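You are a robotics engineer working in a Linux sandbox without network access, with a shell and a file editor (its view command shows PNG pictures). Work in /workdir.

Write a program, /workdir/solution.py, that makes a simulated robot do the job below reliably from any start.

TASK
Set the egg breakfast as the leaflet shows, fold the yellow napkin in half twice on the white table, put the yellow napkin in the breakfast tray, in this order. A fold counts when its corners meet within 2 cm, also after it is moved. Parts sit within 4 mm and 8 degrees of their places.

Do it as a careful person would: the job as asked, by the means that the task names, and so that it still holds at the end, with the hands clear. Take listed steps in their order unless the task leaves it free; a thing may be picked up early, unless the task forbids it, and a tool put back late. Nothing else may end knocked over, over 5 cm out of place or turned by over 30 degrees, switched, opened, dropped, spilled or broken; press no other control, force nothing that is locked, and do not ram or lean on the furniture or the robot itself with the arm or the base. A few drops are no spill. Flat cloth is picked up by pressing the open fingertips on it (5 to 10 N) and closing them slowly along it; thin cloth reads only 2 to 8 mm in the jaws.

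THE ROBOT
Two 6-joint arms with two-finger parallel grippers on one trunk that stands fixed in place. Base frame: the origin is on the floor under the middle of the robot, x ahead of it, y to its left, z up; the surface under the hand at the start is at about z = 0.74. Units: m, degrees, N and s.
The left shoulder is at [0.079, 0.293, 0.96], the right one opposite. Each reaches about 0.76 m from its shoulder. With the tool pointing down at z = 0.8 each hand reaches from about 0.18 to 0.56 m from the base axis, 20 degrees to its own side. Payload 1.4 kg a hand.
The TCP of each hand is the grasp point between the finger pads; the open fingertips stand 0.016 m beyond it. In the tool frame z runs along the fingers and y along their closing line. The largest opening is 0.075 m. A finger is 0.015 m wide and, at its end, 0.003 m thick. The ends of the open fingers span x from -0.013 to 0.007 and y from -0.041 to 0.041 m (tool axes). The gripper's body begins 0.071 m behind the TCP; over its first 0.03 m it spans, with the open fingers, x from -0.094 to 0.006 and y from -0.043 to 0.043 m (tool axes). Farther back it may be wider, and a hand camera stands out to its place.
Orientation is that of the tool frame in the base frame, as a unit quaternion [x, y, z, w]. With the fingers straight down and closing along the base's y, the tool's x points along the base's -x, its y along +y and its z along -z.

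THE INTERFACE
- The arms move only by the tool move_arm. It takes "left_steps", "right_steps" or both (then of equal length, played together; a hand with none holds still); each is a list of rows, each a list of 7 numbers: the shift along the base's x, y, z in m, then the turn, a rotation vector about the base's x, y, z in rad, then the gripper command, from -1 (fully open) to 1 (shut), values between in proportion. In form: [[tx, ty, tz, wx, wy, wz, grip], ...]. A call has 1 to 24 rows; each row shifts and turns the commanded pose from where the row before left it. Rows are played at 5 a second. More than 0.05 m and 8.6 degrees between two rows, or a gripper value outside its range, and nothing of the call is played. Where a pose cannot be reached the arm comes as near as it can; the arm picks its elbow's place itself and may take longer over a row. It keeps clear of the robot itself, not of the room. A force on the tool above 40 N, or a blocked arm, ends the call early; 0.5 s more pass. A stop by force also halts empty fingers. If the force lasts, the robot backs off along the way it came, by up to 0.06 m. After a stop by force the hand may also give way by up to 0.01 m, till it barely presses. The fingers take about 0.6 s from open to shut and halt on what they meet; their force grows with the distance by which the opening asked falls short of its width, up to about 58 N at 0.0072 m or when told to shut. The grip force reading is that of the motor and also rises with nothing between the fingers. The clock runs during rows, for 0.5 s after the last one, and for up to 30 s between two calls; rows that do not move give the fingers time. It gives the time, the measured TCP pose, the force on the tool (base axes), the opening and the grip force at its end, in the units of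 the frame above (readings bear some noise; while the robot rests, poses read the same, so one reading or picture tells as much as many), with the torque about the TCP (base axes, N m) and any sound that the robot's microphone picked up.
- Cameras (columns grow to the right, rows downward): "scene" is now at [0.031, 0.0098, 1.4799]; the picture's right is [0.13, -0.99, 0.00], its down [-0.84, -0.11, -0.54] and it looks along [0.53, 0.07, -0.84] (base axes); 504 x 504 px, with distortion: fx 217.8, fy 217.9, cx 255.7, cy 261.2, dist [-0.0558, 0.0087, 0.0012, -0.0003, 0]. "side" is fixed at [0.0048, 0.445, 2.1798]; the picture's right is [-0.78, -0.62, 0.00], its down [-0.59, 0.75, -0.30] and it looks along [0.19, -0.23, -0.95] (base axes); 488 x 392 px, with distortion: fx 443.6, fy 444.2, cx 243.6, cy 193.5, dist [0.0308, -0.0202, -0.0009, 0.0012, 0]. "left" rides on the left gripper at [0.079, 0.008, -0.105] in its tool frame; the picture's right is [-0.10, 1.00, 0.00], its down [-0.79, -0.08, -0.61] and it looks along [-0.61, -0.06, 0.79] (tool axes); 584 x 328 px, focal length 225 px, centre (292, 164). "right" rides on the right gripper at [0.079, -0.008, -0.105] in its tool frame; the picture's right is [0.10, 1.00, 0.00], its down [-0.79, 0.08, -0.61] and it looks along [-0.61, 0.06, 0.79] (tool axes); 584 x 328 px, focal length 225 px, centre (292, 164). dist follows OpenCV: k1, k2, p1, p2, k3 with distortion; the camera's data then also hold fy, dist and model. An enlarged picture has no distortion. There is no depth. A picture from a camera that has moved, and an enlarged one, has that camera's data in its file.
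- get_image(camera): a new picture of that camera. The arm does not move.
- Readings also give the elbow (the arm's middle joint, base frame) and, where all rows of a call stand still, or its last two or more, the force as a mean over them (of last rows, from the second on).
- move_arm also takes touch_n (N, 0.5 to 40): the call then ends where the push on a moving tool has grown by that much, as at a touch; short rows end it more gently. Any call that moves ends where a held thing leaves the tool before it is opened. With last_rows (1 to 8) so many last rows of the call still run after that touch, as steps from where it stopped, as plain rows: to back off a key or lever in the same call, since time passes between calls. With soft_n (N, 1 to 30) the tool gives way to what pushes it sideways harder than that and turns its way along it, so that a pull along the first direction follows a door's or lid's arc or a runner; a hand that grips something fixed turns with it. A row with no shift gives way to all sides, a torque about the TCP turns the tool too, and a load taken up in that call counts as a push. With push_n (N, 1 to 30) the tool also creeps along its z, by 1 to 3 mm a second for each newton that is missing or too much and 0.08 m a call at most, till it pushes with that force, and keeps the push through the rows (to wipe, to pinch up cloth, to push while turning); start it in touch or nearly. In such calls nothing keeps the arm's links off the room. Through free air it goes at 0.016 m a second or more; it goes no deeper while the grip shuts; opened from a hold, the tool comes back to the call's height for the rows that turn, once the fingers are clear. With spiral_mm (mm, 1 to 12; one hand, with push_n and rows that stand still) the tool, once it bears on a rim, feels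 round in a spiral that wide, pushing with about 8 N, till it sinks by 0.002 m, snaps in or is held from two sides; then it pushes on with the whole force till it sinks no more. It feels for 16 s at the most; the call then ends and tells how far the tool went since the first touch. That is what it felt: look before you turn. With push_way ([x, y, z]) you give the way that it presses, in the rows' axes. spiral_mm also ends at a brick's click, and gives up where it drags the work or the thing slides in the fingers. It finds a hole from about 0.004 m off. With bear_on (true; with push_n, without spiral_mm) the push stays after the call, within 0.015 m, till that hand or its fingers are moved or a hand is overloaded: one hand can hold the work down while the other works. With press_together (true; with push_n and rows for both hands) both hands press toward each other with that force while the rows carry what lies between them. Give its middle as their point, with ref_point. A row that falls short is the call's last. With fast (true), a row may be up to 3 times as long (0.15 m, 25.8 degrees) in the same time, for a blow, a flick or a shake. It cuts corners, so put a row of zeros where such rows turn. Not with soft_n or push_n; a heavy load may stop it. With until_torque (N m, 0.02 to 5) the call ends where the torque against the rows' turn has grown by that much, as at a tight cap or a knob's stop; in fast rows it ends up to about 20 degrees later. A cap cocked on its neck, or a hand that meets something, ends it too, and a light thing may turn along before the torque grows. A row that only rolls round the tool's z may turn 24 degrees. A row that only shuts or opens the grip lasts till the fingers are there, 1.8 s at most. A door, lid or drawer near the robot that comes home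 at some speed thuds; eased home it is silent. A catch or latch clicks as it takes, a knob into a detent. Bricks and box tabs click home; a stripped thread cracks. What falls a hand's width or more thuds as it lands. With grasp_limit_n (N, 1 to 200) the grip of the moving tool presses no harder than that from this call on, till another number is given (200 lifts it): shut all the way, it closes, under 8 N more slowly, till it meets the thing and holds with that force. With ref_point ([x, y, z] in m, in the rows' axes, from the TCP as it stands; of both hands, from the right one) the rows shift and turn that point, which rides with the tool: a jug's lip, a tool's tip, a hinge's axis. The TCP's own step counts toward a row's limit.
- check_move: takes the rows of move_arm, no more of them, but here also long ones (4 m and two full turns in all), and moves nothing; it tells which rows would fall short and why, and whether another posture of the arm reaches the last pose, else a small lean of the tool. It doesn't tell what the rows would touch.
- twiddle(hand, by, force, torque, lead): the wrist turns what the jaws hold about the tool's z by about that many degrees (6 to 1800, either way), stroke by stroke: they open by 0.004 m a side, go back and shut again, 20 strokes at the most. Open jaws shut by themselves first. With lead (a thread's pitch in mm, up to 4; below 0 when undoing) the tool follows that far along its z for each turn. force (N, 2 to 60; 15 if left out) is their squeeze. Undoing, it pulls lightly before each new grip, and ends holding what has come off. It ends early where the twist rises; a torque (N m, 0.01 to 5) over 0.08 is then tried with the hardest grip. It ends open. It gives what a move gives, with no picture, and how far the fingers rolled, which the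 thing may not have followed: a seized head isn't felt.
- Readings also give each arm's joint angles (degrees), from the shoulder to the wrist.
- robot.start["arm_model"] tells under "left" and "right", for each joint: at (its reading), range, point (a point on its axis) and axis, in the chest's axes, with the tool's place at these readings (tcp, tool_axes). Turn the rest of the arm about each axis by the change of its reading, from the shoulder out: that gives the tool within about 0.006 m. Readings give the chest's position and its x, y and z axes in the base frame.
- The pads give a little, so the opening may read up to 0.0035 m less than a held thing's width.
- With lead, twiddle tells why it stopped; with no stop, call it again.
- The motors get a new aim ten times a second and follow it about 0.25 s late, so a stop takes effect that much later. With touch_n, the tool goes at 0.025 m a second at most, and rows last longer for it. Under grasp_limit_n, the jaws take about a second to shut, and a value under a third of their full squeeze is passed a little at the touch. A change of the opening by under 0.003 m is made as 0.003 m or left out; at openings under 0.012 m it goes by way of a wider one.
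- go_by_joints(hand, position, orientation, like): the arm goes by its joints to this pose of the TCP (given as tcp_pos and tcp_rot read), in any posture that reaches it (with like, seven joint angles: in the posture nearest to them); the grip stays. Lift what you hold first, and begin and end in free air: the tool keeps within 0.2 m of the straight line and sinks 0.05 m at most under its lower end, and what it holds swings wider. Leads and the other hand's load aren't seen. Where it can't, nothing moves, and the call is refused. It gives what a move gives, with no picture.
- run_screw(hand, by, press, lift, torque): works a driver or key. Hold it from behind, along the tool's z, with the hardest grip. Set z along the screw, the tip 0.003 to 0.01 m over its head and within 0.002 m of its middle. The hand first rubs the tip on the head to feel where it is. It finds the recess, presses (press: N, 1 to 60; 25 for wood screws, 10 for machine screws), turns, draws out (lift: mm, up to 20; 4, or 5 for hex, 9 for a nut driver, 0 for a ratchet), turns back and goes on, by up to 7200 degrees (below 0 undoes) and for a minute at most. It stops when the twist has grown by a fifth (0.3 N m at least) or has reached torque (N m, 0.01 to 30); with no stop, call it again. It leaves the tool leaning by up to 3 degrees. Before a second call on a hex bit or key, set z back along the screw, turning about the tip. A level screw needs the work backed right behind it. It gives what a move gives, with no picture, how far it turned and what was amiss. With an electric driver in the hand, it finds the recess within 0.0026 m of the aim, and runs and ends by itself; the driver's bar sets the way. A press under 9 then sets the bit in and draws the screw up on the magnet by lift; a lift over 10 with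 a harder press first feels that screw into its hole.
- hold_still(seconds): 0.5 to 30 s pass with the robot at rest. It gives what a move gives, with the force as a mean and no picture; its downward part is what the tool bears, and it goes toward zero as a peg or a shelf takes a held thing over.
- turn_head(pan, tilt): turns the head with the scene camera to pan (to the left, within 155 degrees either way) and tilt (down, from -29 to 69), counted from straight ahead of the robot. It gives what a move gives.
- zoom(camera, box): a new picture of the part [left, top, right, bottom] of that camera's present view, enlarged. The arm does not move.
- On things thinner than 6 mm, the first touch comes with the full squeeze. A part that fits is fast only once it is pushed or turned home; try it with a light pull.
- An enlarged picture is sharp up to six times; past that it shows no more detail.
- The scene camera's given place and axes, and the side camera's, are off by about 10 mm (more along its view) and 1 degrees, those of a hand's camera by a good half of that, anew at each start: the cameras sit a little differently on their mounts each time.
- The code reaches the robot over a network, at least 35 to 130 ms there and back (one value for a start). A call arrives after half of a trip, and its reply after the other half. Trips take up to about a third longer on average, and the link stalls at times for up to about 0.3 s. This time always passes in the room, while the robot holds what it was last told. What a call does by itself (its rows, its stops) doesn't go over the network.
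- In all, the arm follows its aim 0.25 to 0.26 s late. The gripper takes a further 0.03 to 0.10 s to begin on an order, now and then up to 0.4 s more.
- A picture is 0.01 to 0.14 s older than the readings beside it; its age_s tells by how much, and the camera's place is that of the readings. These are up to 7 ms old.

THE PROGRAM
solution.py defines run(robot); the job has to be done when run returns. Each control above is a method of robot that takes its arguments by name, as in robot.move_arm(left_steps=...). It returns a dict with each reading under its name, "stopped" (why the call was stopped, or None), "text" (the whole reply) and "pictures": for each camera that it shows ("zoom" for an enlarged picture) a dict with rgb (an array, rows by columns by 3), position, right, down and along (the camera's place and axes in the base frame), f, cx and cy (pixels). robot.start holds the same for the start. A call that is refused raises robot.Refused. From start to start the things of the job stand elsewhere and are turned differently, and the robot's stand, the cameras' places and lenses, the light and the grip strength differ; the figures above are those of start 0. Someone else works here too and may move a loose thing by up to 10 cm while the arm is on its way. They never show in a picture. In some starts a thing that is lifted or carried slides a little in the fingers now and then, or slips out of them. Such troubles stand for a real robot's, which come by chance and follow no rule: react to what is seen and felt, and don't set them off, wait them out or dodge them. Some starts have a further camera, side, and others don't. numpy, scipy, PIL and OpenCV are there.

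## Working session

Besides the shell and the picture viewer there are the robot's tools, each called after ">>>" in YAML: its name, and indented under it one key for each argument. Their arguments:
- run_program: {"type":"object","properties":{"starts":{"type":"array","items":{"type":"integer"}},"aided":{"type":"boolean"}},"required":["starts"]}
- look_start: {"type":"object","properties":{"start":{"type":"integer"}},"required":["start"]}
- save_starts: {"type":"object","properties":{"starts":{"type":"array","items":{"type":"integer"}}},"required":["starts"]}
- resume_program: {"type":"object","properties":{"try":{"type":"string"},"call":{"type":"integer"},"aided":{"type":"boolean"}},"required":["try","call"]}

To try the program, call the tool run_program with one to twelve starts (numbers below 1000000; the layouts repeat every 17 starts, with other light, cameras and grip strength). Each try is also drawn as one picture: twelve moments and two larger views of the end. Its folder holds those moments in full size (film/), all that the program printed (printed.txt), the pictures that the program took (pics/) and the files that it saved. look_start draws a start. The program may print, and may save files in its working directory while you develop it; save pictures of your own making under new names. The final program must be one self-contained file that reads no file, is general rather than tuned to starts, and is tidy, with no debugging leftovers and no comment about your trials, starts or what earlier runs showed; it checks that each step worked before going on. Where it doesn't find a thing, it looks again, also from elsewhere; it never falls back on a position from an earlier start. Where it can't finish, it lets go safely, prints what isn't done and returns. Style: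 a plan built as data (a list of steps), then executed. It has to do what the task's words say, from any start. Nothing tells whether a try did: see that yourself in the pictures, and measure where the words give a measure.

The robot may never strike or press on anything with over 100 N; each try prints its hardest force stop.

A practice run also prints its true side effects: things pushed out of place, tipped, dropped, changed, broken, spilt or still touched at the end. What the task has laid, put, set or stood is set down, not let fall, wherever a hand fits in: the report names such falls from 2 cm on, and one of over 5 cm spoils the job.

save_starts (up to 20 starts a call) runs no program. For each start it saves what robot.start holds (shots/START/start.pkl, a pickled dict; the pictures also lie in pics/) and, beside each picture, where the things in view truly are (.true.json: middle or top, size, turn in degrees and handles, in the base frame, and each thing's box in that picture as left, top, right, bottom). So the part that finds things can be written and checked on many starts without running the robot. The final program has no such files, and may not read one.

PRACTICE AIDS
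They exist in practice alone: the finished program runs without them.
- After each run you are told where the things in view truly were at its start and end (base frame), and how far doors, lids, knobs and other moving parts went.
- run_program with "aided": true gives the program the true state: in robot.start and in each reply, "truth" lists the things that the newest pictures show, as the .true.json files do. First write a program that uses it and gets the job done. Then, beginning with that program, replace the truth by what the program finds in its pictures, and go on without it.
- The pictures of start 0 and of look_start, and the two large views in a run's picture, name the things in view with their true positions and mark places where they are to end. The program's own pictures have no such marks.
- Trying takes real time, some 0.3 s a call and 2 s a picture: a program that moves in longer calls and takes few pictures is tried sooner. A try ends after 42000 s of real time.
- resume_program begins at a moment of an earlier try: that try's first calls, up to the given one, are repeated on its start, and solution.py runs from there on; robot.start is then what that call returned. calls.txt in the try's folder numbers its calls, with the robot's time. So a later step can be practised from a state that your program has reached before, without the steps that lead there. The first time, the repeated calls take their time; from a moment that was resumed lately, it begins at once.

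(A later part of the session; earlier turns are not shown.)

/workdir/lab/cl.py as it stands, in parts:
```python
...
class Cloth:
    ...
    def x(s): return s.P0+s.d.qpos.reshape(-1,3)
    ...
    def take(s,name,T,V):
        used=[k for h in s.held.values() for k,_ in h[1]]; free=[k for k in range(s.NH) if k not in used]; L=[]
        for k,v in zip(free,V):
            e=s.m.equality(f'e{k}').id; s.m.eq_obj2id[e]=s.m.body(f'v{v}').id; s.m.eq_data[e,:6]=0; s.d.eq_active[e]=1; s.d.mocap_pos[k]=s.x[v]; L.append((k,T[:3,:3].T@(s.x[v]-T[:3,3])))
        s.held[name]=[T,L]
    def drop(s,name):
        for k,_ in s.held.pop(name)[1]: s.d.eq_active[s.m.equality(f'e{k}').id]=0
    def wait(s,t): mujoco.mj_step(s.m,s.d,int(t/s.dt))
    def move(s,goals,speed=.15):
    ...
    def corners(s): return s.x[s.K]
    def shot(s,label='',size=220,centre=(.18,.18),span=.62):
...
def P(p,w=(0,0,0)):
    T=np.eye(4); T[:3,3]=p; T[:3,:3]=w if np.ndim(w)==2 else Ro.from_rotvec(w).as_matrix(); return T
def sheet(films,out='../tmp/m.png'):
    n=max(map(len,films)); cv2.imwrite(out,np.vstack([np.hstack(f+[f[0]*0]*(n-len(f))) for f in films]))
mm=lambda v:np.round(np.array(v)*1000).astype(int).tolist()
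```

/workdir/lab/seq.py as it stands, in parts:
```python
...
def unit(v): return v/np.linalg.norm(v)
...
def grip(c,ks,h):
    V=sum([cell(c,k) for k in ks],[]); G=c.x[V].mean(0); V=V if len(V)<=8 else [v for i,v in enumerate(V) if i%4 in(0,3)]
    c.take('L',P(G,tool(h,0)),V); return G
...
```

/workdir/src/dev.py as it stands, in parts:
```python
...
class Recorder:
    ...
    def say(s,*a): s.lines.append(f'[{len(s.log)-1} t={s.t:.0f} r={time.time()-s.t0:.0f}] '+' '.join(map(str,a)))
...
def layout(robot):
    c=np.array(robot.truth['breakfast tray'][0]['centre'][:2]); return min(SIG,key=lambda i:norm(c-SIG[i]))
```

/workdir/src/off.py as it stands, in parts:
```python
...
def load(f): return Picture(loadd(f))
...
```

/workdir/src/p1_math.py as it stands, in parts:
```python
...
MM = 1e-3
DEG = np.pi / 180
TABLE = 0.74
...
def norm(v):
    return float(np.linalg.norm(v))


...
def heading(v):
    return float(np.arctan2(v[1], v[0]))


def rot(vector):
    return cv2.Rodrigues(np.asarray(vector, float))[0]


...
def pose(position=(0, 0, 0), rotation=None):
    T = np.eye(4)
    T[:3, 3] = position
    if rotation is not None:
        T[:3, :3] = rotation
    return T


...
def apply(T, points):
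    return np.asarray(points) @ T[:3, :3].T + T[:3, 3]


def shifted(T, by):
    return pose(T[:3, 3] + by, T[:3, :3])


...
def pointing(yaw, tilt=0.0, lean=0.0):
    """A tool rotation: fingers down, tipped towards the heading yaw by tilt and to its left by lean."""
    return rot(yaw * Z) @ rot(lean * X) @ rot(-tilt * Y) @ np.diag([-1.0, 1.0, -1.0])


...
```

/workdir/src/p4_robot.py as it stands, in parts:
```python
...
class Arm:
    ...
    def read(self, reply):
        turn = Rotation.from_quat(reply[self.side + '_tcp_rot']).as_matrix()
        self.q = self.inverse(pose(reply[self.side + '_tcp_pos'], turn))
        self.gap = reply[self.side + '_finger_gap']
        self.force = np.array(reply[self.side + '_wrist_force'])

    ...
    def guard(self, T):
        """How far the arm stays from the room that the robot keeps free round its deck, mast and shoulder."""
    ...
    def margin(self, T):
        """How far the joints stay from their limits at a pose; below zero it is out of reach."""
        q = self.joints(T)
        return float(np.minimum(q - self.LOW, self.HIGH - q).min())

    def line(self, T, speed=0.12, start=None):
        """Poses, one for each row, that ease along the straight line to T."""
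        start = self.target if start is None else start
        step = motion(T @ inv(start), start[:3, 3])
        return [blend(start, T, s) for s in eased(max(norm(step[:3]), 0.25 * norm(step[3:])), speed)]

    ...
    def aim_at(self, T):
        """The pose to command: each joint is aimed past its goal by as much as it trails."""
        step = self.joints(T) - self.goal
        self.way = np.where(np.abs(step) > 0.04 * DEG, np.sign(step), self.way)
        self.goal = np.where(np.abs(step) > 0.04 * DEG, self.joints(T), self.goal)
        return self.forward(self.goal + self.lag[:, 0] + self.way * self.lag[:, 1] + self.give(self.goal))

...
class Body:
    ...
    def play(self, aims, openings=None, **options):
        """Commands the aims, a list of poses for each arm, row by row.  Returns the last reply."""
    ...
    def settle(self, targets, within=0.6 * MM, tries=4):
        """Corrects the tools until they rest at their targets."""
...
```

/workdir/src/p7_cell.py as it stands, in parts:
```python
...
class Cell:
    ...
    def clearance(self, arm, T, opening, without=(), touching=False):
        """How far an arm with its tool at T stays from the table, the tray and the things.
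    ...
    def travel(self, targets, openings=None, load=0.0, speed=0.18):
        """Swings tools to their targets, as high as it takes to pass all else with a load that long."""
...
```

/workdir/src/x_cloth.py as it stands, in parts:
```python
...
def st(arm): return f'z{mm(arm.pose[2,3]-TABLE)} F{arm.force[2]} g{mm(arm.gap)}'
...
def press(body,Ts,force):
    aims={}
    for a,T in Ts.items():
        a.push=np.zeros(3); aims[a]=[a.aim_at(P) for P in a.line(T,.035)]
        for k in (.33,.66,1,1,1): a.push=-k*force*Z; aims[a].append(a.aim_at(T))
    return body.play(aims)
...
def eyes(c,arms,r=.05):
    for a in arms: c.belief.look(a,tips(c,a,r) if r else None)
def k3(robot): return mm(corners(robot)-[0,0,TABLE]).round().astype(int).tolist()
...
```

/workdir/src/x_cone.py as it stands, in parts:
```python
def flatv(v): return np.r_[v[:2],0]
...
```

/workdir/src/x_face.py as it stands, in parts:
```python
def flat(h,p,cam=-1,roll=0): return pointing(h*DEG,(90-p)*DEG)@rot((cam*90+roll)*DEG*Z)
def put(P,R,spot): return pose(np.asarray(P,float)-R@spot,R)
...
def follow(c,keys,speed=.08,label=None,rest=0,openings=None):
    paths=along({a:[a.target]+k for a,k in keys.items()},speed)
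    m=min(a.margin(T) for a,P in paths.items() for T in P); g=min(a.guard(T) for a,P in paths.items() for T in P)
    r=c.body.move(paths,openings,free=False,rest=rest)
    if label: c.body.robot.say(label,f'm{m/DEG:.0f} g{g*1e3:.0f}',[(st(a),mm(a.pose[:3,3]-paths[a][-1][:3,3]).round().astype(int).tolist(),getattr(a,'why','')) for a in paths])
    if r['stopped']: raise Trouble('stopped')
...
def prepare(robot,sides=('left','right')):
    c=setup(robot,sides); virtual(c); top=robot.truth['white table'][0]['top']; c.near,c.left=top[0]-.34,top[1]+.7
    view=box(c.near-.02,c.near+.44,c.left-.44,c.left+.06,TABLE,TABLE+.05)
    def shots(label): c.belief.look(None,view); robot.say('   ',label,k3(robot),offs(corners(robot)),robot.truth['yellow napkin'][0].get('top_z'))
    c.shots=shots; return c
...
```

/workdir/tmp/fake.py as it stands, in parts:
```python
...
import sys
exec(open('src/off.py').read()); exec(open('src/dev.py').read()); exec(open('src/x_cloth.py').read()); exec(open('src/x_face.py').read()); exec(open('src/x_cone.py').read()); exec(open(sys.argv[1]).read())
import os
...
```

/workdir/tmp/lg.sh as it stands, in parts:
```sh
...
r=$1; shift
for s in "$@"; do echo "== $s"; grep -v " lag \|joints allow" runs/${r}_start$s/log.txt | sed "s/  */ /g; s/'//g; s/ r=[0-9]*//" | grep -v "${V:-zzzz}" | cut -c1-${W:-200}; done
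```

View /workdir/tmp/m.png

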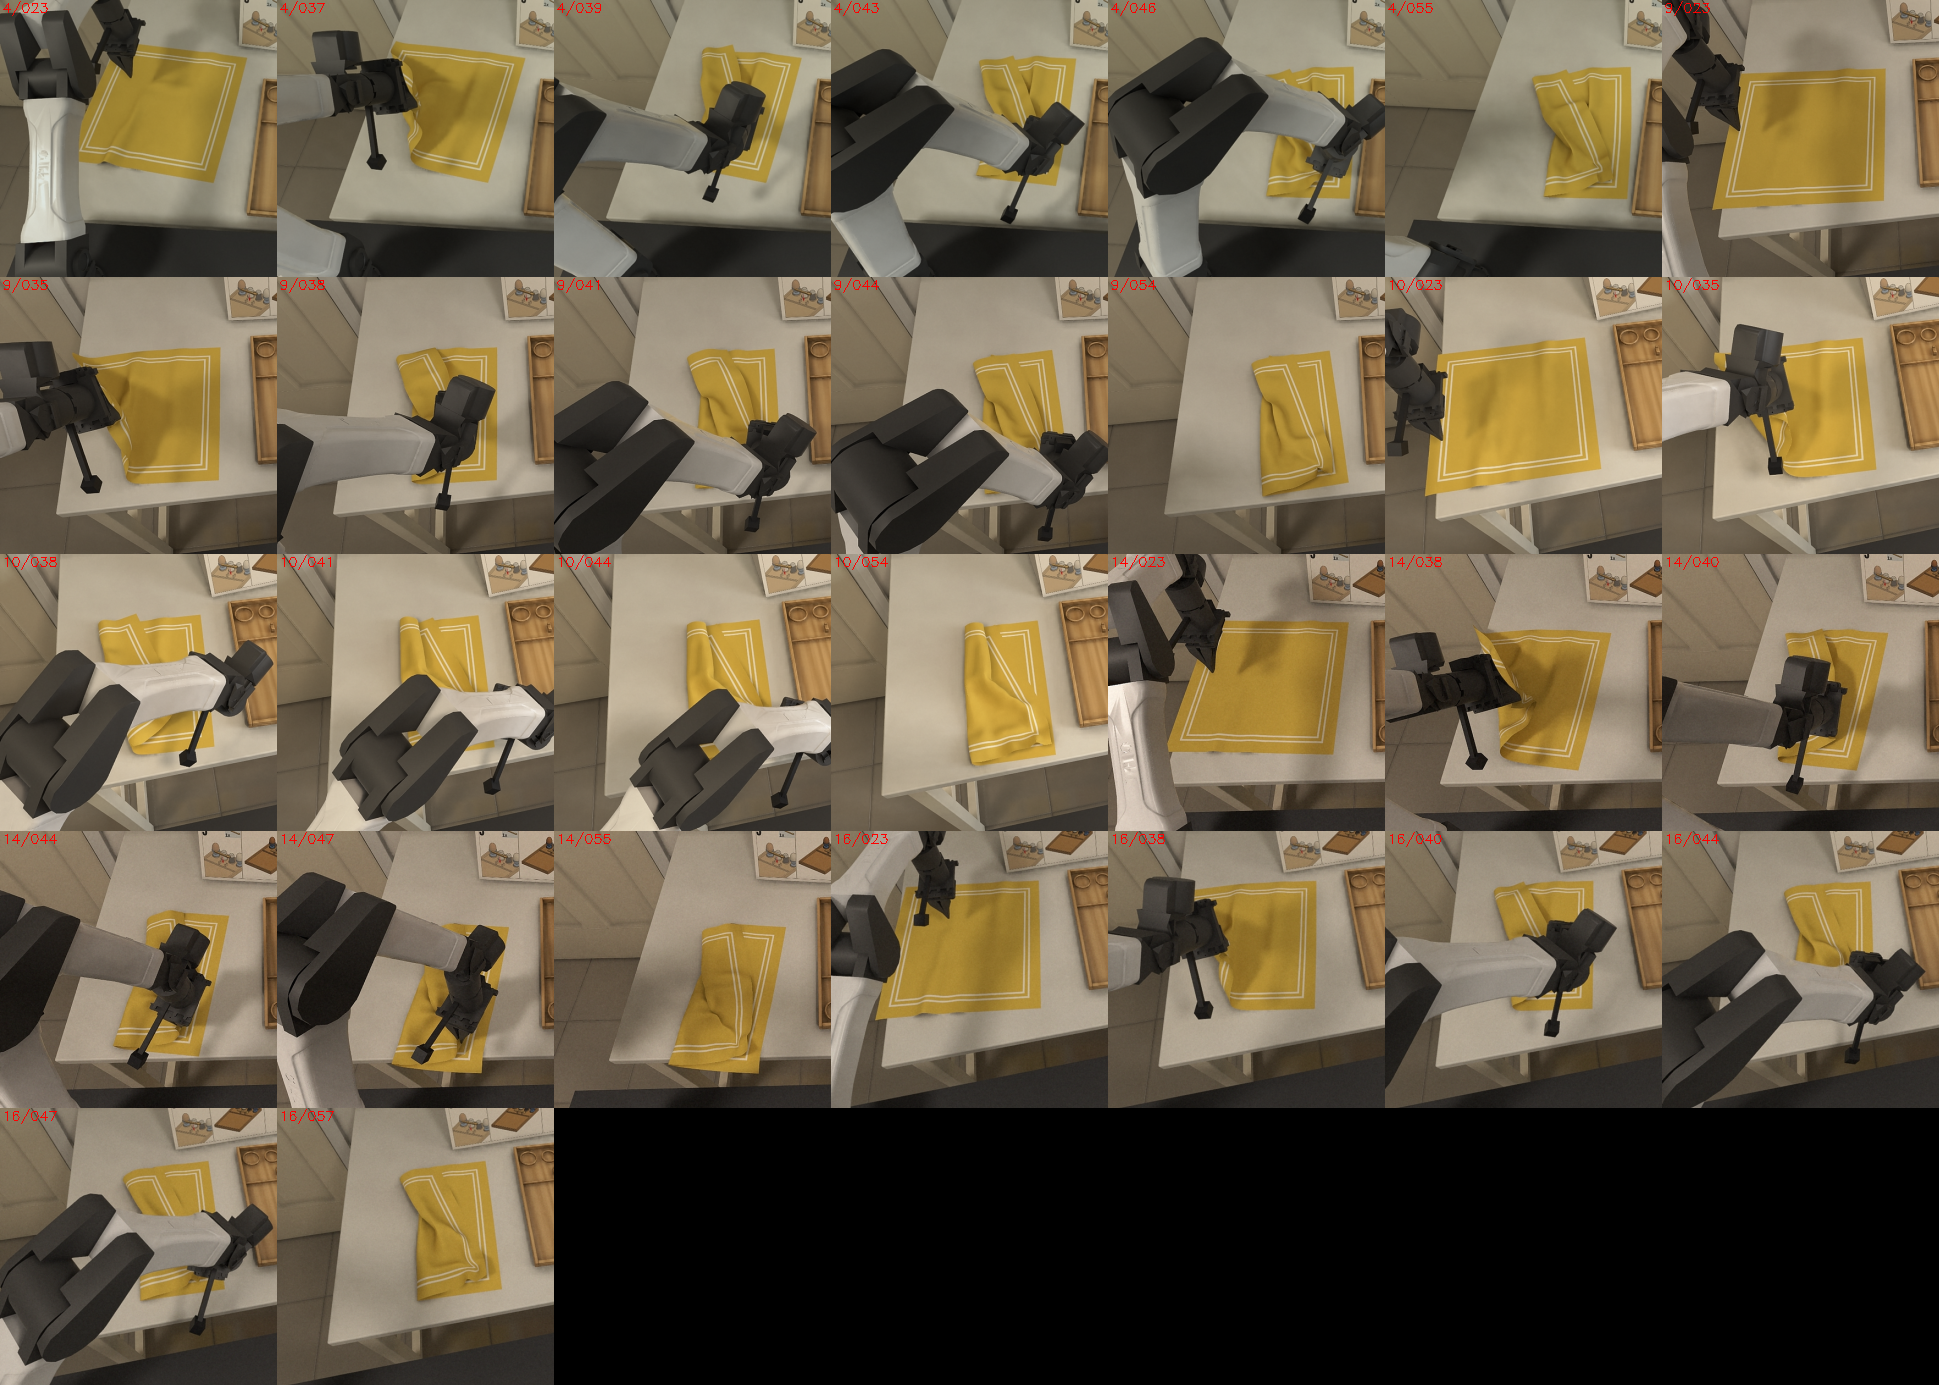

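```bash
cd /workdir/lab && cat > rep.py <<'E'
from cl import *
import pickle,re,sys,os
from multiprocessing import Pool
def data(s):
    log=pickle.load(open(f'../runs/017_start{s}/log.pkl','rb')); txt=open(f'../runs/017_start{s}/log.txt').read()
    i0=int(re.search(r'\[(\d+) [^\n]*taken',txt)[1]); K={int(m[1]):np.array(eval(m[2]))/1e3 for m in re.finditer(r'\[(\d+) [^\]]*\] +(?:brought|arc \d+|FOLD 1) (\[\[.*?\]\])',txt)}
    ks=sorted(K); T=lambda r:P(np.array(r['left_tcp_pos'])-[0,0,.74],Ro.from_quat(r['left_tcp_rot']).as_matrix()); cur=T(log[i0][2]); T0=cur; segs=[]
    for j in ks[1:5]:
        name,kw,r=log[j-1]; path=[]; p,R=cur[:3,3],cur[:3,:3]
        for w in kw['left_steps']: p=p+w[:3]; R=Ro.from_rotvec(w[3:6]).as_matrix()@R; path.append((p,R))
        E=T(r); dp=E[:3,3]-p; dw=Ro.from_matrix(E[:3,:3]@R.T).as_rotvec(); N=len(path)
        segs.append(([P(p+dp*(i+1)/N,Ro.from_rotvec(dw*(i+1)/N).as_matrix()@R) for i,(p,R) in enumerate(path)],K[j])); cur=E
    return K[ks[0]],T0,segs,K[ks[-1]]
def trial(a):
    s,kw=a; t=time.time(); K,T0,segs,KE=data(s); c=Cloth(**kw); n=c.n
    u=(K[1]-K[2]+K[0]-K[3])*[1,1,0]; R=Ro.from_rotvec([0,0,np.arctan2(u[1],u[0])]).as_matrix(); o=K[2]*[1,1,0]-R@[0,.353,0]
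    loc=lambda T:P(R.T@(T[:3,3]-o),R.T@T[:3,:3]); c.wait(.1)
    tip=np.array([.021,.353-.02,.0015]); V=[v for v in np.argsort(np.linalg.norm(c.x-[.012,.341,0],axis=1))[:4]]
    A=loc(T0); z=A[:3,2]; h=np.cross([0,0,1],z); h/=np.linalg.norm(h); flat=Ro.from_rotvec(-h*np.arcsin(-z[2])).as_matrix()@A[:3,:3]
    c.take('L',P(tip,flat),V); off=A[:3,:3].T@(c.x[n-1]-tip); off=flat.T@(c.x[n-1]-tip)
    tipof=lambda T:T[:3,3]+.016*T[:3,2]; d0=tip+[0,0,.008]-tipof(A); c.move({'L':P(tipof(A)+d0,A[:3,:3])}); err=[]
    for path,Kt in segs:
        E=loc(path[-1]); d1=R.T@(Kt[2]-o)-E[:3,:3]@off-tipof(E); N=len(path)
        for i,T in enumerate(path):
            T=loc(T); c.move({'L':P(tipof(T)+d0+(d1-d0)*(i+1)/N,T[:3,:3])},.12)
        d0=d1; c.wait(.3); err.append(mm((c.corners()@R.T+o-Kt)[[0,1,3],:2])); c.shot(f'{s} '+' '.join(f'{v:g}' for v in kw.values()) if len(err)==1 else '',200,span=.55)
    c.drop('L'); c.wait(.8); c.shot('',200,span=.55); err.append(mm((c.corners()@R.T+o-KE)[:,:2])); print(s,kw,err[1],err[3],err[4],mm(c.x[:,2].max()),round(time.time()-t),flush=True); return c.film
if __name__=='__main__':
    F=Pool(2).map(trial,eval(sys.argv[1]),1); sheet([F[i]+F[i+1] for i in range(0,len(F),2)])
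E
time python3 rep.py "[(s,dict(n=n,young=y,mu=mu,muc=muc,edge=e,dt=.002)) for n,y,mu,muc,e in ((15,3e5,.5,1,.006),(19,6e5,.5,1,.006),(19,2e5,.5,1,.02),(19,6e5,.4,1,.04),(15,1e6,.5,1,.04),(23,4e5,.5,1,.02)) for s in (4,9)]"
```

```text
9 {'n': 15, 'young': 300000.0, 'mu': 0.5, 'muc': 1, 'edge': 0.006, 'dt': 0.002} [[6, -3], [10, -49], [6, -2]] [[7, -2], [21, -67], [7, 26]] [[10, 1], [24, -63], [4, -4], [9, 28]] 25 5
4 {'n': 15, 'young': 300000.0, 'mu': 0.5, 'muc': 1, 'edge': 0.006, 'dt': 0.002} [[2, 1], [9, -40], [2, -10]] [[15, -4], [46, -123], [13, 32]] [[15, -4], [49, -125], [-6, 6], [14, 34]] 26 5
4 {'n': 19, 'young': 600000.0, 'mu': 0.5, 'muc': 1, 'edge': 0.006, 'dt': 0.002} [[3, 1], [15, -39], [2, -10]] [[23, -3], [50, -135], [22, 40]] [[23, -2], [54, -137], [-2, 9], [22, 42]] 21 7
9 {'n': 19, 'young': 600000.0, 'mu': 0.5, 'muc': 1, 'edge': 0.006, 'dt': 0.002} [[6, -3], [16, -49], [6, -1]] [[8, -3], [23, -59], [7, 29]] [[10, 0], [28, -54], [7, 1], [9, 31]] 21 7
9 {'n': 19, 'young': 200000.0, 'mu': 0.5, 'muc': 1, 'edge': 0.02, 'dt': 0.002} [[6, -4], [24, 3], [6, -2]] [[13, -3], [29, -3], [11, 23]] [[14, 0], [36, -2], [18, 14], [13, 25]] 20 8
4 {'n': 19, 'young': 200000.0, 'mu': 0.5, 'muc': 1, 'edge': 0.02, 'dt': 0.002} [[3, 1], [17, 9], [2, -10]] [[30, -2], [59, -84], [26, 34]] [[29, -2], [64, -87], [8, 23], [26, 34]] 21 8
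4 {'n': 19, 'young': 600000.0, 'mu': 0.4, 'muc': 1, 'edge': 0.04, 'dt': 0.002} [[3, 1], [20, 30], [2, -10]] [[29, -6], [66, -37], [27, 18]] [[31, -5], [70, -47], [15, 23], [26, 23]] 20 8
9 {'n': 19, 'young': 600000.0, 'mu': 0.4, 'muc': 1, 'edge': 0.04, 'dt': 0.002} [[6, -3], [25, 41], [6, -2]] [[11, -5], [32, 41], [12, 5]] [[17, -3], [39, 34], [23, 16], [8, 4]] 20 8
4 {'n': 15, 'young': 1000000.0, 'mu': 0.5, 'muc': 1, 'edge': 0.04, 'dt': 0.002} [[2, 1], [20, 3], [2, -10]] [[19, -8], [60, -93], [12, 36]] [[22, -8], [60, -117], [0, 9], [15, 39]] 26 3
9 {'n': 15, 'young': 1000000.0, 'mu': 0.5, 'muc': 1, 'edge': 0.04, 'dt': 0.002} [[6, -4], [27, -3], [7, -3]] [[7, -5], [31, -10], [2, 13]] [[9, -5], [33, -16], [16, 4], [4, 17]] 26 5
4 {'n': 23, 'young': 400000.0, 'mu': 0.5, 'muc': 1, 'edge': 0.02, 'dt': 0.002} [[3, 1], [18, 15], [2, -10]] [[31, -4], [67, -76], [29, 42]] [[30, -3], [74, -83], [13, 29], [29, 42]] 19 15
9 {'n': 23, 'young': 400000.0, 'mu': 0.5, 'muc': 1, 'edge': 0.02, 'dt': 0.002} [[6, -4], [25, 11], [6, 0]] [[13, -4], [34, 10], [13, 26]] [[16, 0], [44, 11], [20, 24], [14, 28]] 16 15
real	0m49.207s
user	1m33.806s
sys	0m0.257s
```

View /workdir/tmp/m.png

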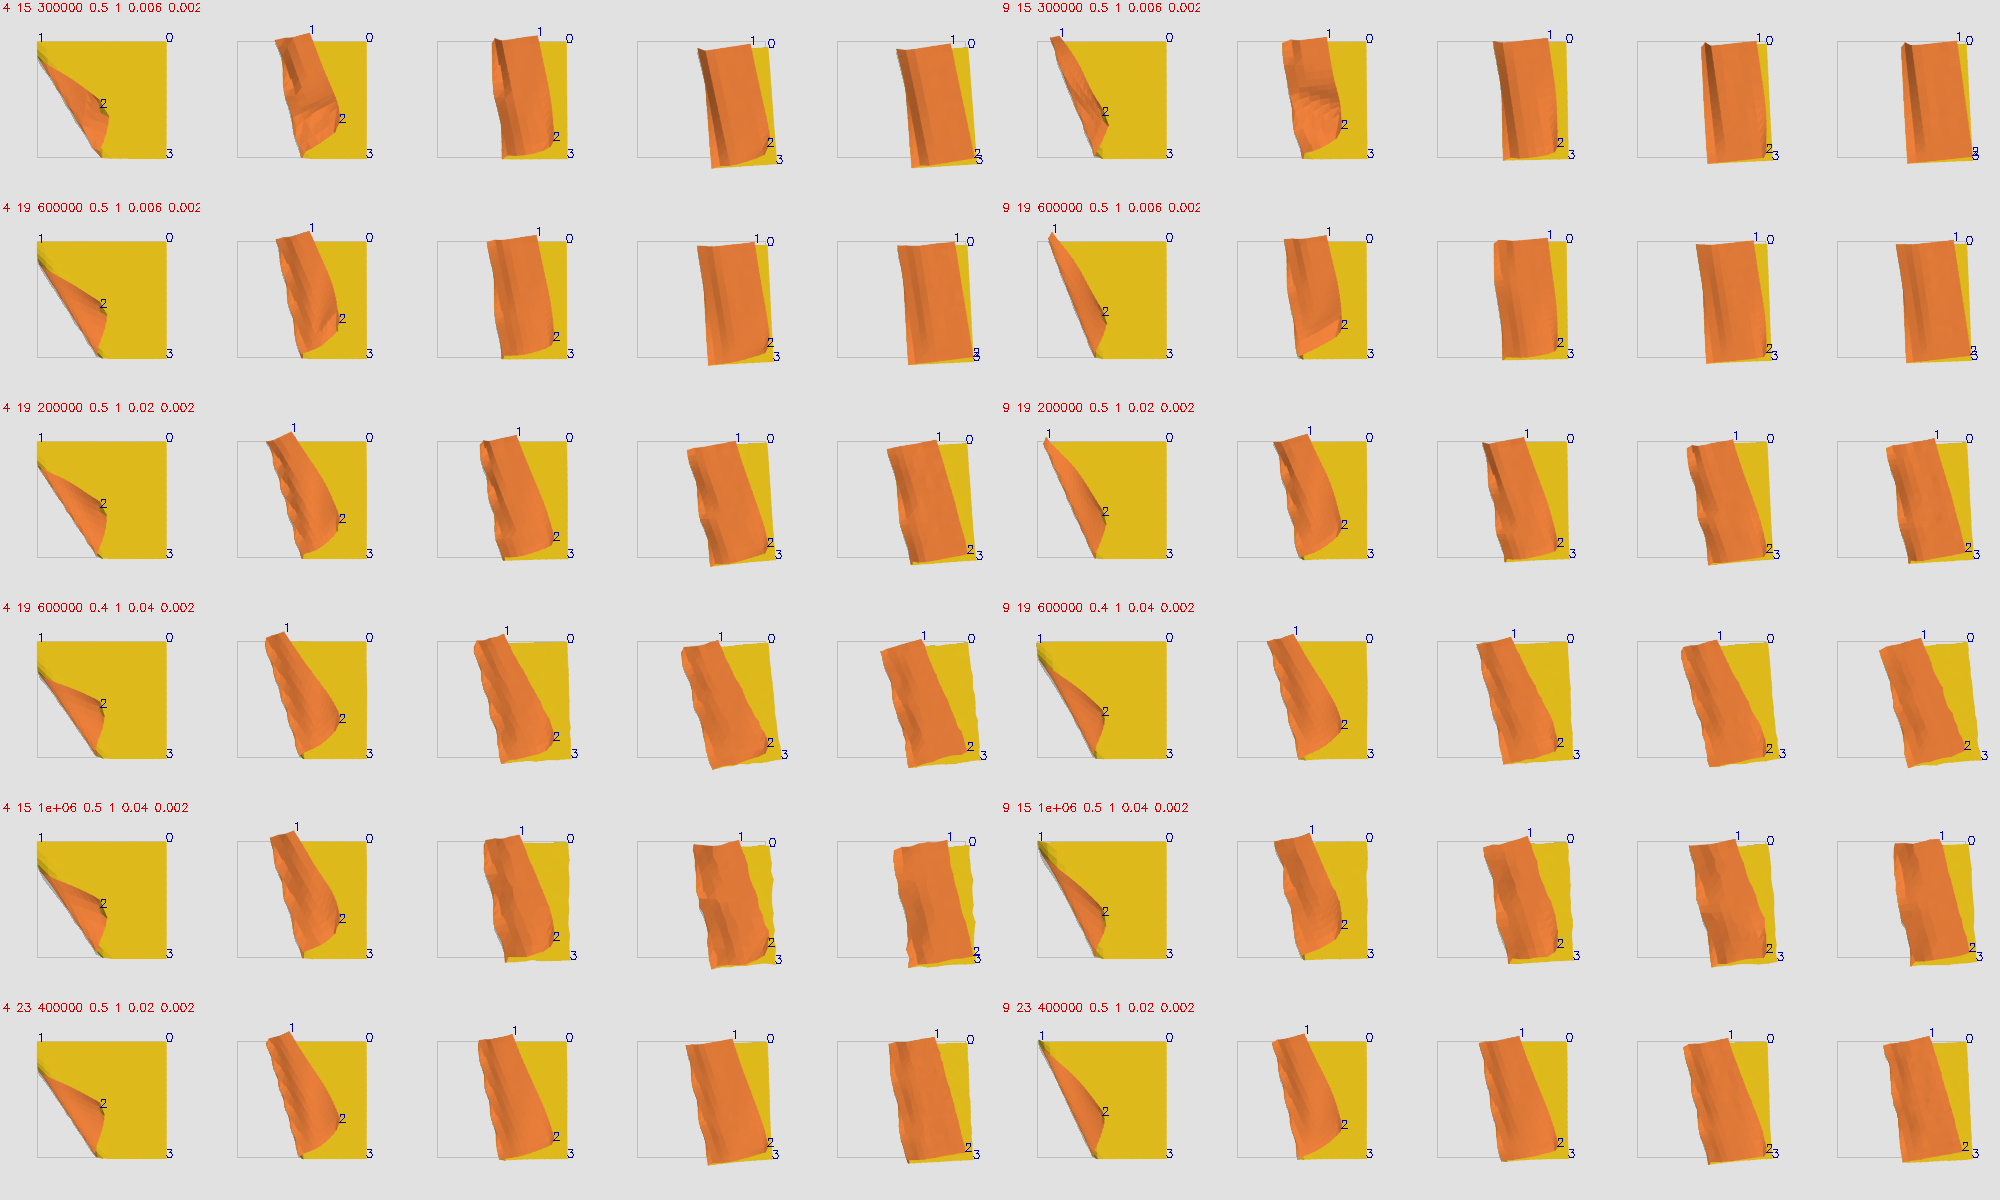

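```bash
cd /workdir && ls runs/017_start4/pics | grep png | tail -14 | tr '\n' ' '; python3 - <<'E'
import cv2,numpy as np,glob
def g(s,n): return cv2.imread(glob.glob(f'runs/017_start{s}/pics/{n:03d}_*.png')[0])
a=[cv2.resize(g(s,n)[90:420,170:500],None,fx=1.75,fy=1.75,interpolation=cv2.INTER_CUBIC) for s,n in((4,55),(9,54),(16,57))]
F=sorted(glob.glob('runs/017_start4/pics/*left.png'))[-6:]
b=[cv2.resize(cv2.imread(f),(578,325)) for f in F]
cv2.imwrite('tmp/m.png',np.vstack([np.hstack(a),np.hstack(b[:3]),np.hstack(b[3:])]))
E
```

```text
024_left.png 029_left.png 032_left.png 034_left.png 037_zoom.png 039_zoom.png 040_left.png 043_zoom.png 044_left.png 046_zoom.png 047_left.png 049_left.png 052_left.png 055_zoom.png 
```

View /workdir/tmp/m.png

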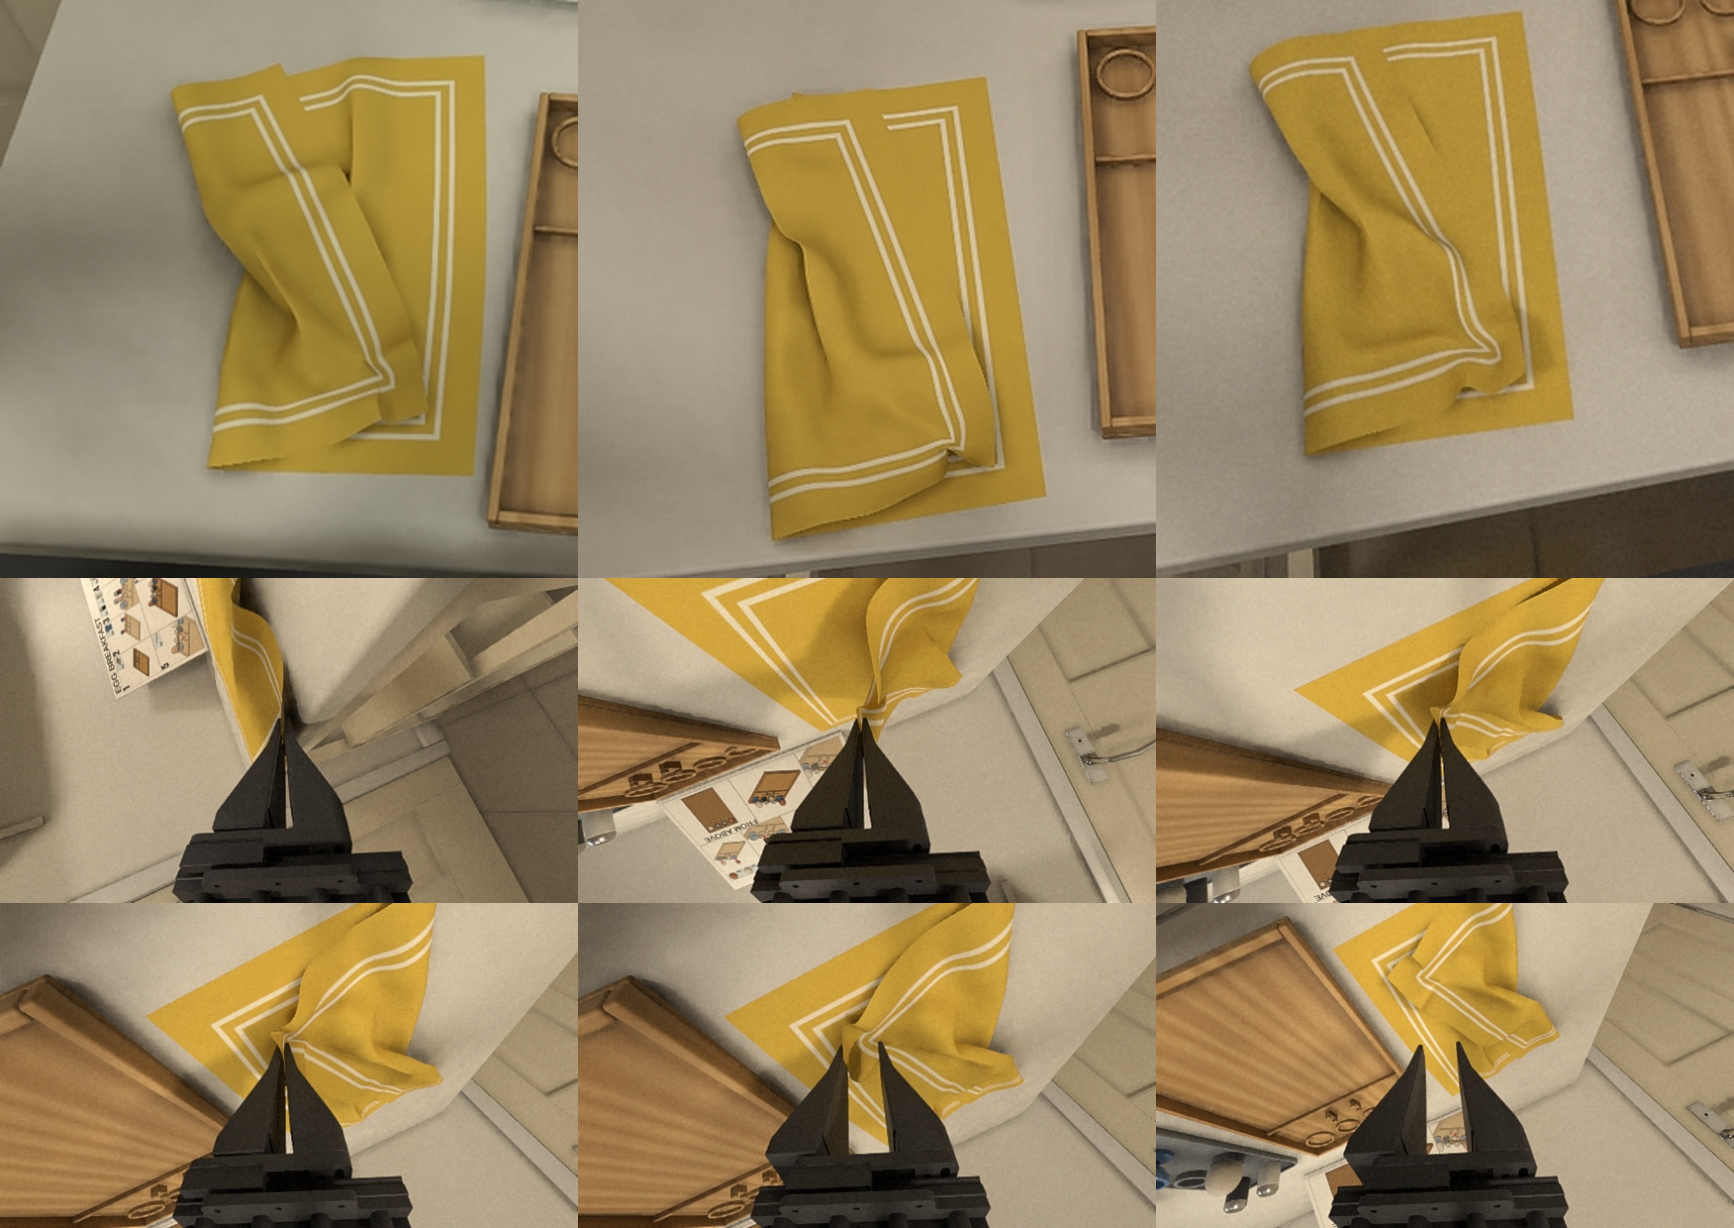

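```bash
cd /workdir
cat > src/x_flap.py <<'E'
def flap_pose(I,out,R0,lean,opening):
    """inner fingertip at I; lean raises the outer finger"""
    R=rot(lean*DEG*np.cross(out,Z))@R0; s=np.sign(R0[:3,1]@out); tips=np.array([[x,y,16*MM] for y in (-s*opening/2,s*opening/2) for x in (-10*MM,6*MM)])
    T=put(I,R,np.array([-2*MM,-s*opening/2,16*MM])); return shifted(T,(I[2]-apply(T,tips)[:,2].min())*Z)
def flap(c,a,E,out,ell,lean,force=5,shove=.006,first=-5,squeeze=.003,look=True):
    body=c.body; robot=body.robot; E=np.r_[E[:2],TABLE]; I=E-ell*out; gapo=.009; best=None
    for s in (1,-1):
      for tilt in range(-35,36,5):
        R0=rot(tilt*DEG*out)@pointing(heading(out)+s*np.pi/2); J=(tilt/10)**2
        for T,o in ((flap_pose(I+gapo*out,out,R0,first,ell),ell),(flap_pose(I+gapo*out+.05*Z,out,R0,first,ell),ell),(flap_pose(I,out,R0,lean,ell),ell),(flap_pose(I+.04*Z,out,R0,lean,0),.004)):
            J+=(max(0,6*DEG-a.margin(T))/(1.5*DEG))**2+(max(0,14*MM-a.guard(T))/(3*MM))**2+(max(0,8*MM-c.clearance(a,T,o,touching=True))/(2*MM))**2
        if best is None or J<best[0]: best=J,R0,tilt
    J,R0,tilt=best
    if J>16: robot.say('no stance',round(J)); return None
    at=lambda back,l,o,z=0:flap_pose(I+back*out+z*Z,out,R0,l,o)
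    c.travel({a:at(gapo,first,ell,.05)},{a:ell}); low=at(gapo,first,ell,.018); body.move({a:a.line(low,.07)},rest=1); body.settle({a:low},1.*MM,2)
    T=at(gapo,first,ell); press(body,{a:shifted(T,getattr(a,'touch',0)*Z)},force); a.touch=a.pose[2,3]-T[2,3]; I=I+a.touch*Z; log=[st(a)]
    def rows(steps,label):
        aims=[]
        for back,l,o in steps: a.push=-force*Z; aims.append(a.aim_at(at(back,l,o)))
        body.play({a:aims},{a:[o for _,_,o in steps]}); log.append(f'{label} {st(a)} {mm((a.pose[:3,3]-at(*steps[-1])[:3,3])@out):.0f}')
        if look: eyes(c,[a])
    rows([(b,first,ell) for b in np.linspace(gapo,-shove,5)[1:]],'shoved'); b=-shove; o=ell; steps=[]
    for k,l in enumerate(np.linspace(first,lean,2+int((lean-first)/4.5))[1:]):
        if k%2==0: o-=squeeze
        steps.append((b,l,o))
    rows(steps,'leant'); h=o/2; rows([(b,lean,p) for p in np.linspace(o,h,1+max(2,int(h/.0045)))[1:]],'half')
    aims=np.linspace(h,0,1+max(2,int(h/.006)))[1:]; look,keep=False,look; rows([(b,lean,p) for p in [*aims,0,0]],'shut')
    a.push=np.zeros(3); T=at(b,lean,0); body.move({a:[shifted(T,z*Z) for z in (.002,.006,.012,.02,.028,.03)]},free=False); eyes(c,[a],.04)
    robot.say('FLAP',f'ell {ell} lean {lean} tilt {tilt} J{J:.0f}',' | '.join(log),'gap',mm(a.gap)); return T
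E
cat > src/e16.py <<'E'
@recorded
def run(robot):
    n=[1,3,5,6,7,8,9,10,12,14,16,2].index(layout(robot)); c=prepare(robot,['left']); L,R=c.body.arms
    W=[(e,l) for e in (.045,.03,.06) for l in (25,12,36)]
    for k in range(4):
        ell,lean=W[(n+4*k)%9]; K=corners(robot); e,f=unit(flatv(K[3]-K[2])),unit(flatv(K[1]-K[2]))
        E,out=[(K[3]-.018*e,-f) if n%2 else (K[3],unit(e-f)),(K[2]+.018*e,-f) if n%4<2 else (K[2],unit(-e-f)),((K[2]+K[3])/2,-f),(K[3]+.14*unit(flatv(K[0]-K[3])),e)][k]
        robot.say('site',k,'diag' if abs(out@f)>.3 and abs(out@e)>.3 else 'edge')
        try: T=flap(c,L,E,out,ell,lean)
        except Trouble as t:
            robot.say('trouble',t); L.push=np.zeros(3); T=None; c.body.move({L:L.line(shifted(L.pose,.05*Z))},free=False)
        if T is None: continue
        robot.say('   ',k3(robot),robot.truth['yellow napkin'][0].get('top_z'))
        U=shifted(T,.004*Z+.02*out); follow(c,{L:[U]},.05); c.body.grip(L,.025,2); follow(c,{L:[shifted(U,.05*Z+.01*out)]},.08); c.shots('after')
E
sed -i "s/exec(open('src\/x_cone.py').read());/exec(open('src\/x_cone.py').read()); exec(open('src\/x_flap.py').read());/" tmp/fake.py; time N=9000 python3 tmp/fake.py src/e16.py 1 6 10 14 16| grep -v "^\[[^]]*\]     " | sed "s/'//g; s/ r=[0-9]*//" | cut -c1-110
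```

```text
1 [2 t=7] site 0 diag
[11 t=24] FLAP ell 0.045 lean 25 tilt 0 J0 z17.9 F0 g2.0 | shoved z17.9 F0 g2.0 -0 | leant z21.5 F0 g2.0 -0 | 
[14 t=28] site 1 edge
[23 t=45] FLAP ell 0.03 lean 12 tilt 0 J0 z17.2 F0 g2.0 | shoved z17.2 F0 g2.0 -0 | leant z18.1 F0 g2.0 0 | ha
[26 t=49] site 2 edge
[35 t=69] FLAP ell 0.06 lean 36 tilt 0 J0 z18.5 F0 g2.0 | shoved z18.6 F0 g2.0 -0 | leant z26.2 F0 g2.0 0 | ha
[38 t=73] site 3 edge
[46 t=88] FLAP ell 0.03 lean 25 tilt 0 J0 z17.2 F0 g2.0 | shoved z17.2 F0 g2.0 0 | leant z18.3 F0 g2.0 -0 | ha

6 [2 t=7] site 0 edge
[11 t=25] FLAP ell 0.03 lean 25 tilt 0 J0 z17.2 F0 g2.0 | shoved z17.2 F0 g2.0 -0 | leant z18.3 F0 g2.0 -0 | h
[14 t=29] site 1 diag
[23 t=47] FLAP ell 0.06 lean 12 tilt 0 J0 z18.5 F0 g2.0 | shoved z18.5 F0 g2.0 -0 | leant z21.3 F0 g2.0 -0 | h
[26 t=51] site 2 edge
[34 t=67] FLAP ell 0.045 lean 36 tilt 0 J0 z17.9 F0 g2.0 | shoved z17.9 F0 g2.0 -0 | leant z21.7 F0 g2.0 0 | h
[37 t=71] site 3 edge
[45 t=86] FLAP ell 0.06 lean 25 tilt 0 J0 z18.5 F0 g2.0 | shoved z18.5 F0 g2.0 0 | leant z24.6 F0 g2.0 -0 | ha

10 [2 t=7] site 0 edge
[11 t=25] FLAP ell 0.06 lean 12 tilt 10 J1 z19.4 F0 g2.0 | shoved z19.4 F0 g2.0 -0 | leant z22.0 F0 g2.0 -0 | 
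[14 t=29] site 1 diag
[23 t=47] FLAP ell 0.045 lean 36 tilt 0 J0 z17.9 F0 g2.0 | shoved z17.9 F0 g2.0 -0 | leant z21.8 F0 g2.0 0 | h
[26 t=51] site 2 edge
[35 t=69] FLAP ell 0.06 lean 25 tilt 5 J1 z19.0 F0 g2.0 | shoved z19.0 F0 g2.0 -0 | leant z25.1 F0 g2.0 0 | ha
[38 t=73] site 3 edge
[46 t=88] FLAP ell 0.045 lean 12 tilt 20 J4 z19.0 F0 g2.0 | shoved z19.0 F0 g2.0 -0 | leant z20.8 F0 g2.0 -0 |

14 [2 t=6] site 0 edge
[11 t=24] FLAP ell 0.045 lean 25 tilt 5 J0 z18.4 F0 g2.0 | shoved z18.3 F0 g2.0 -0 | leant z21.9 F0 g2.0 0 | h
[14 t=28] site 1 edge
[22 t=41] FLAP ell 0.03 lean 12 tilt 0 J0 z17.2 F0 g2.0 | shoved z17.2 F0 g2.0 -0 | leant z18.1 F0 g2.0 0 | ha
[25 t=45] site 2 edge
[34 t=64] FLAP ell 0.06 lean 36 tilt 0 J0 z18.5 F0 g2.0 | shoved z18.5 F0 g2.0 0 | leant z26.1 F0 g2.0 0 | hal
[37 t=68] site 3 edge
[45 t=83] FLAP ell 0.03 lean 25 tilt 5 J1 z17.7 F0 g2.0 | shoved z17.7 F0 g2.0 -0 | leant z18.7 F0 g2.0 -0 | h

16 [2 t=7] site 0 diag
[11 t=25] FLAP ell 0.045 lean 12 tilt 0 J0 z17.9 F0 g2.0 | shoved z17.9 F0 g2.0 0 | leant z19.7 F0 g2.0 -0 | h
[14 t=29] site 1 diag
[22 t=44] FLAP ell 0.03 lean 36 tilt 0 J0 z17.2 F0 g2.0 | shoved z17.2 F0 g2.0 -0 | leant z17.3 F0 g2.0 -0 | h
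[25 t=48] site 2 edge
[34 t=65] FLAP ell 0.045 lean 25 tilt 0 J0 z17.9 F0 g2.0 | shoved z17.9 F0 g2.0 0 | leant z21.5 F0 g2.0 0 | ha
[37 t=69] site 3 edge
[45 t=83] FLAP ell 0.03 lean 12 tilt 5 J0 z17.7 F0 g2.0 | shoved z17.7 F0 g2.0 -0 | leant z18.6 F0 g2.0 -0 | h

real	0m11.116s
user	0m10.923s
sys	0m0.122s
```

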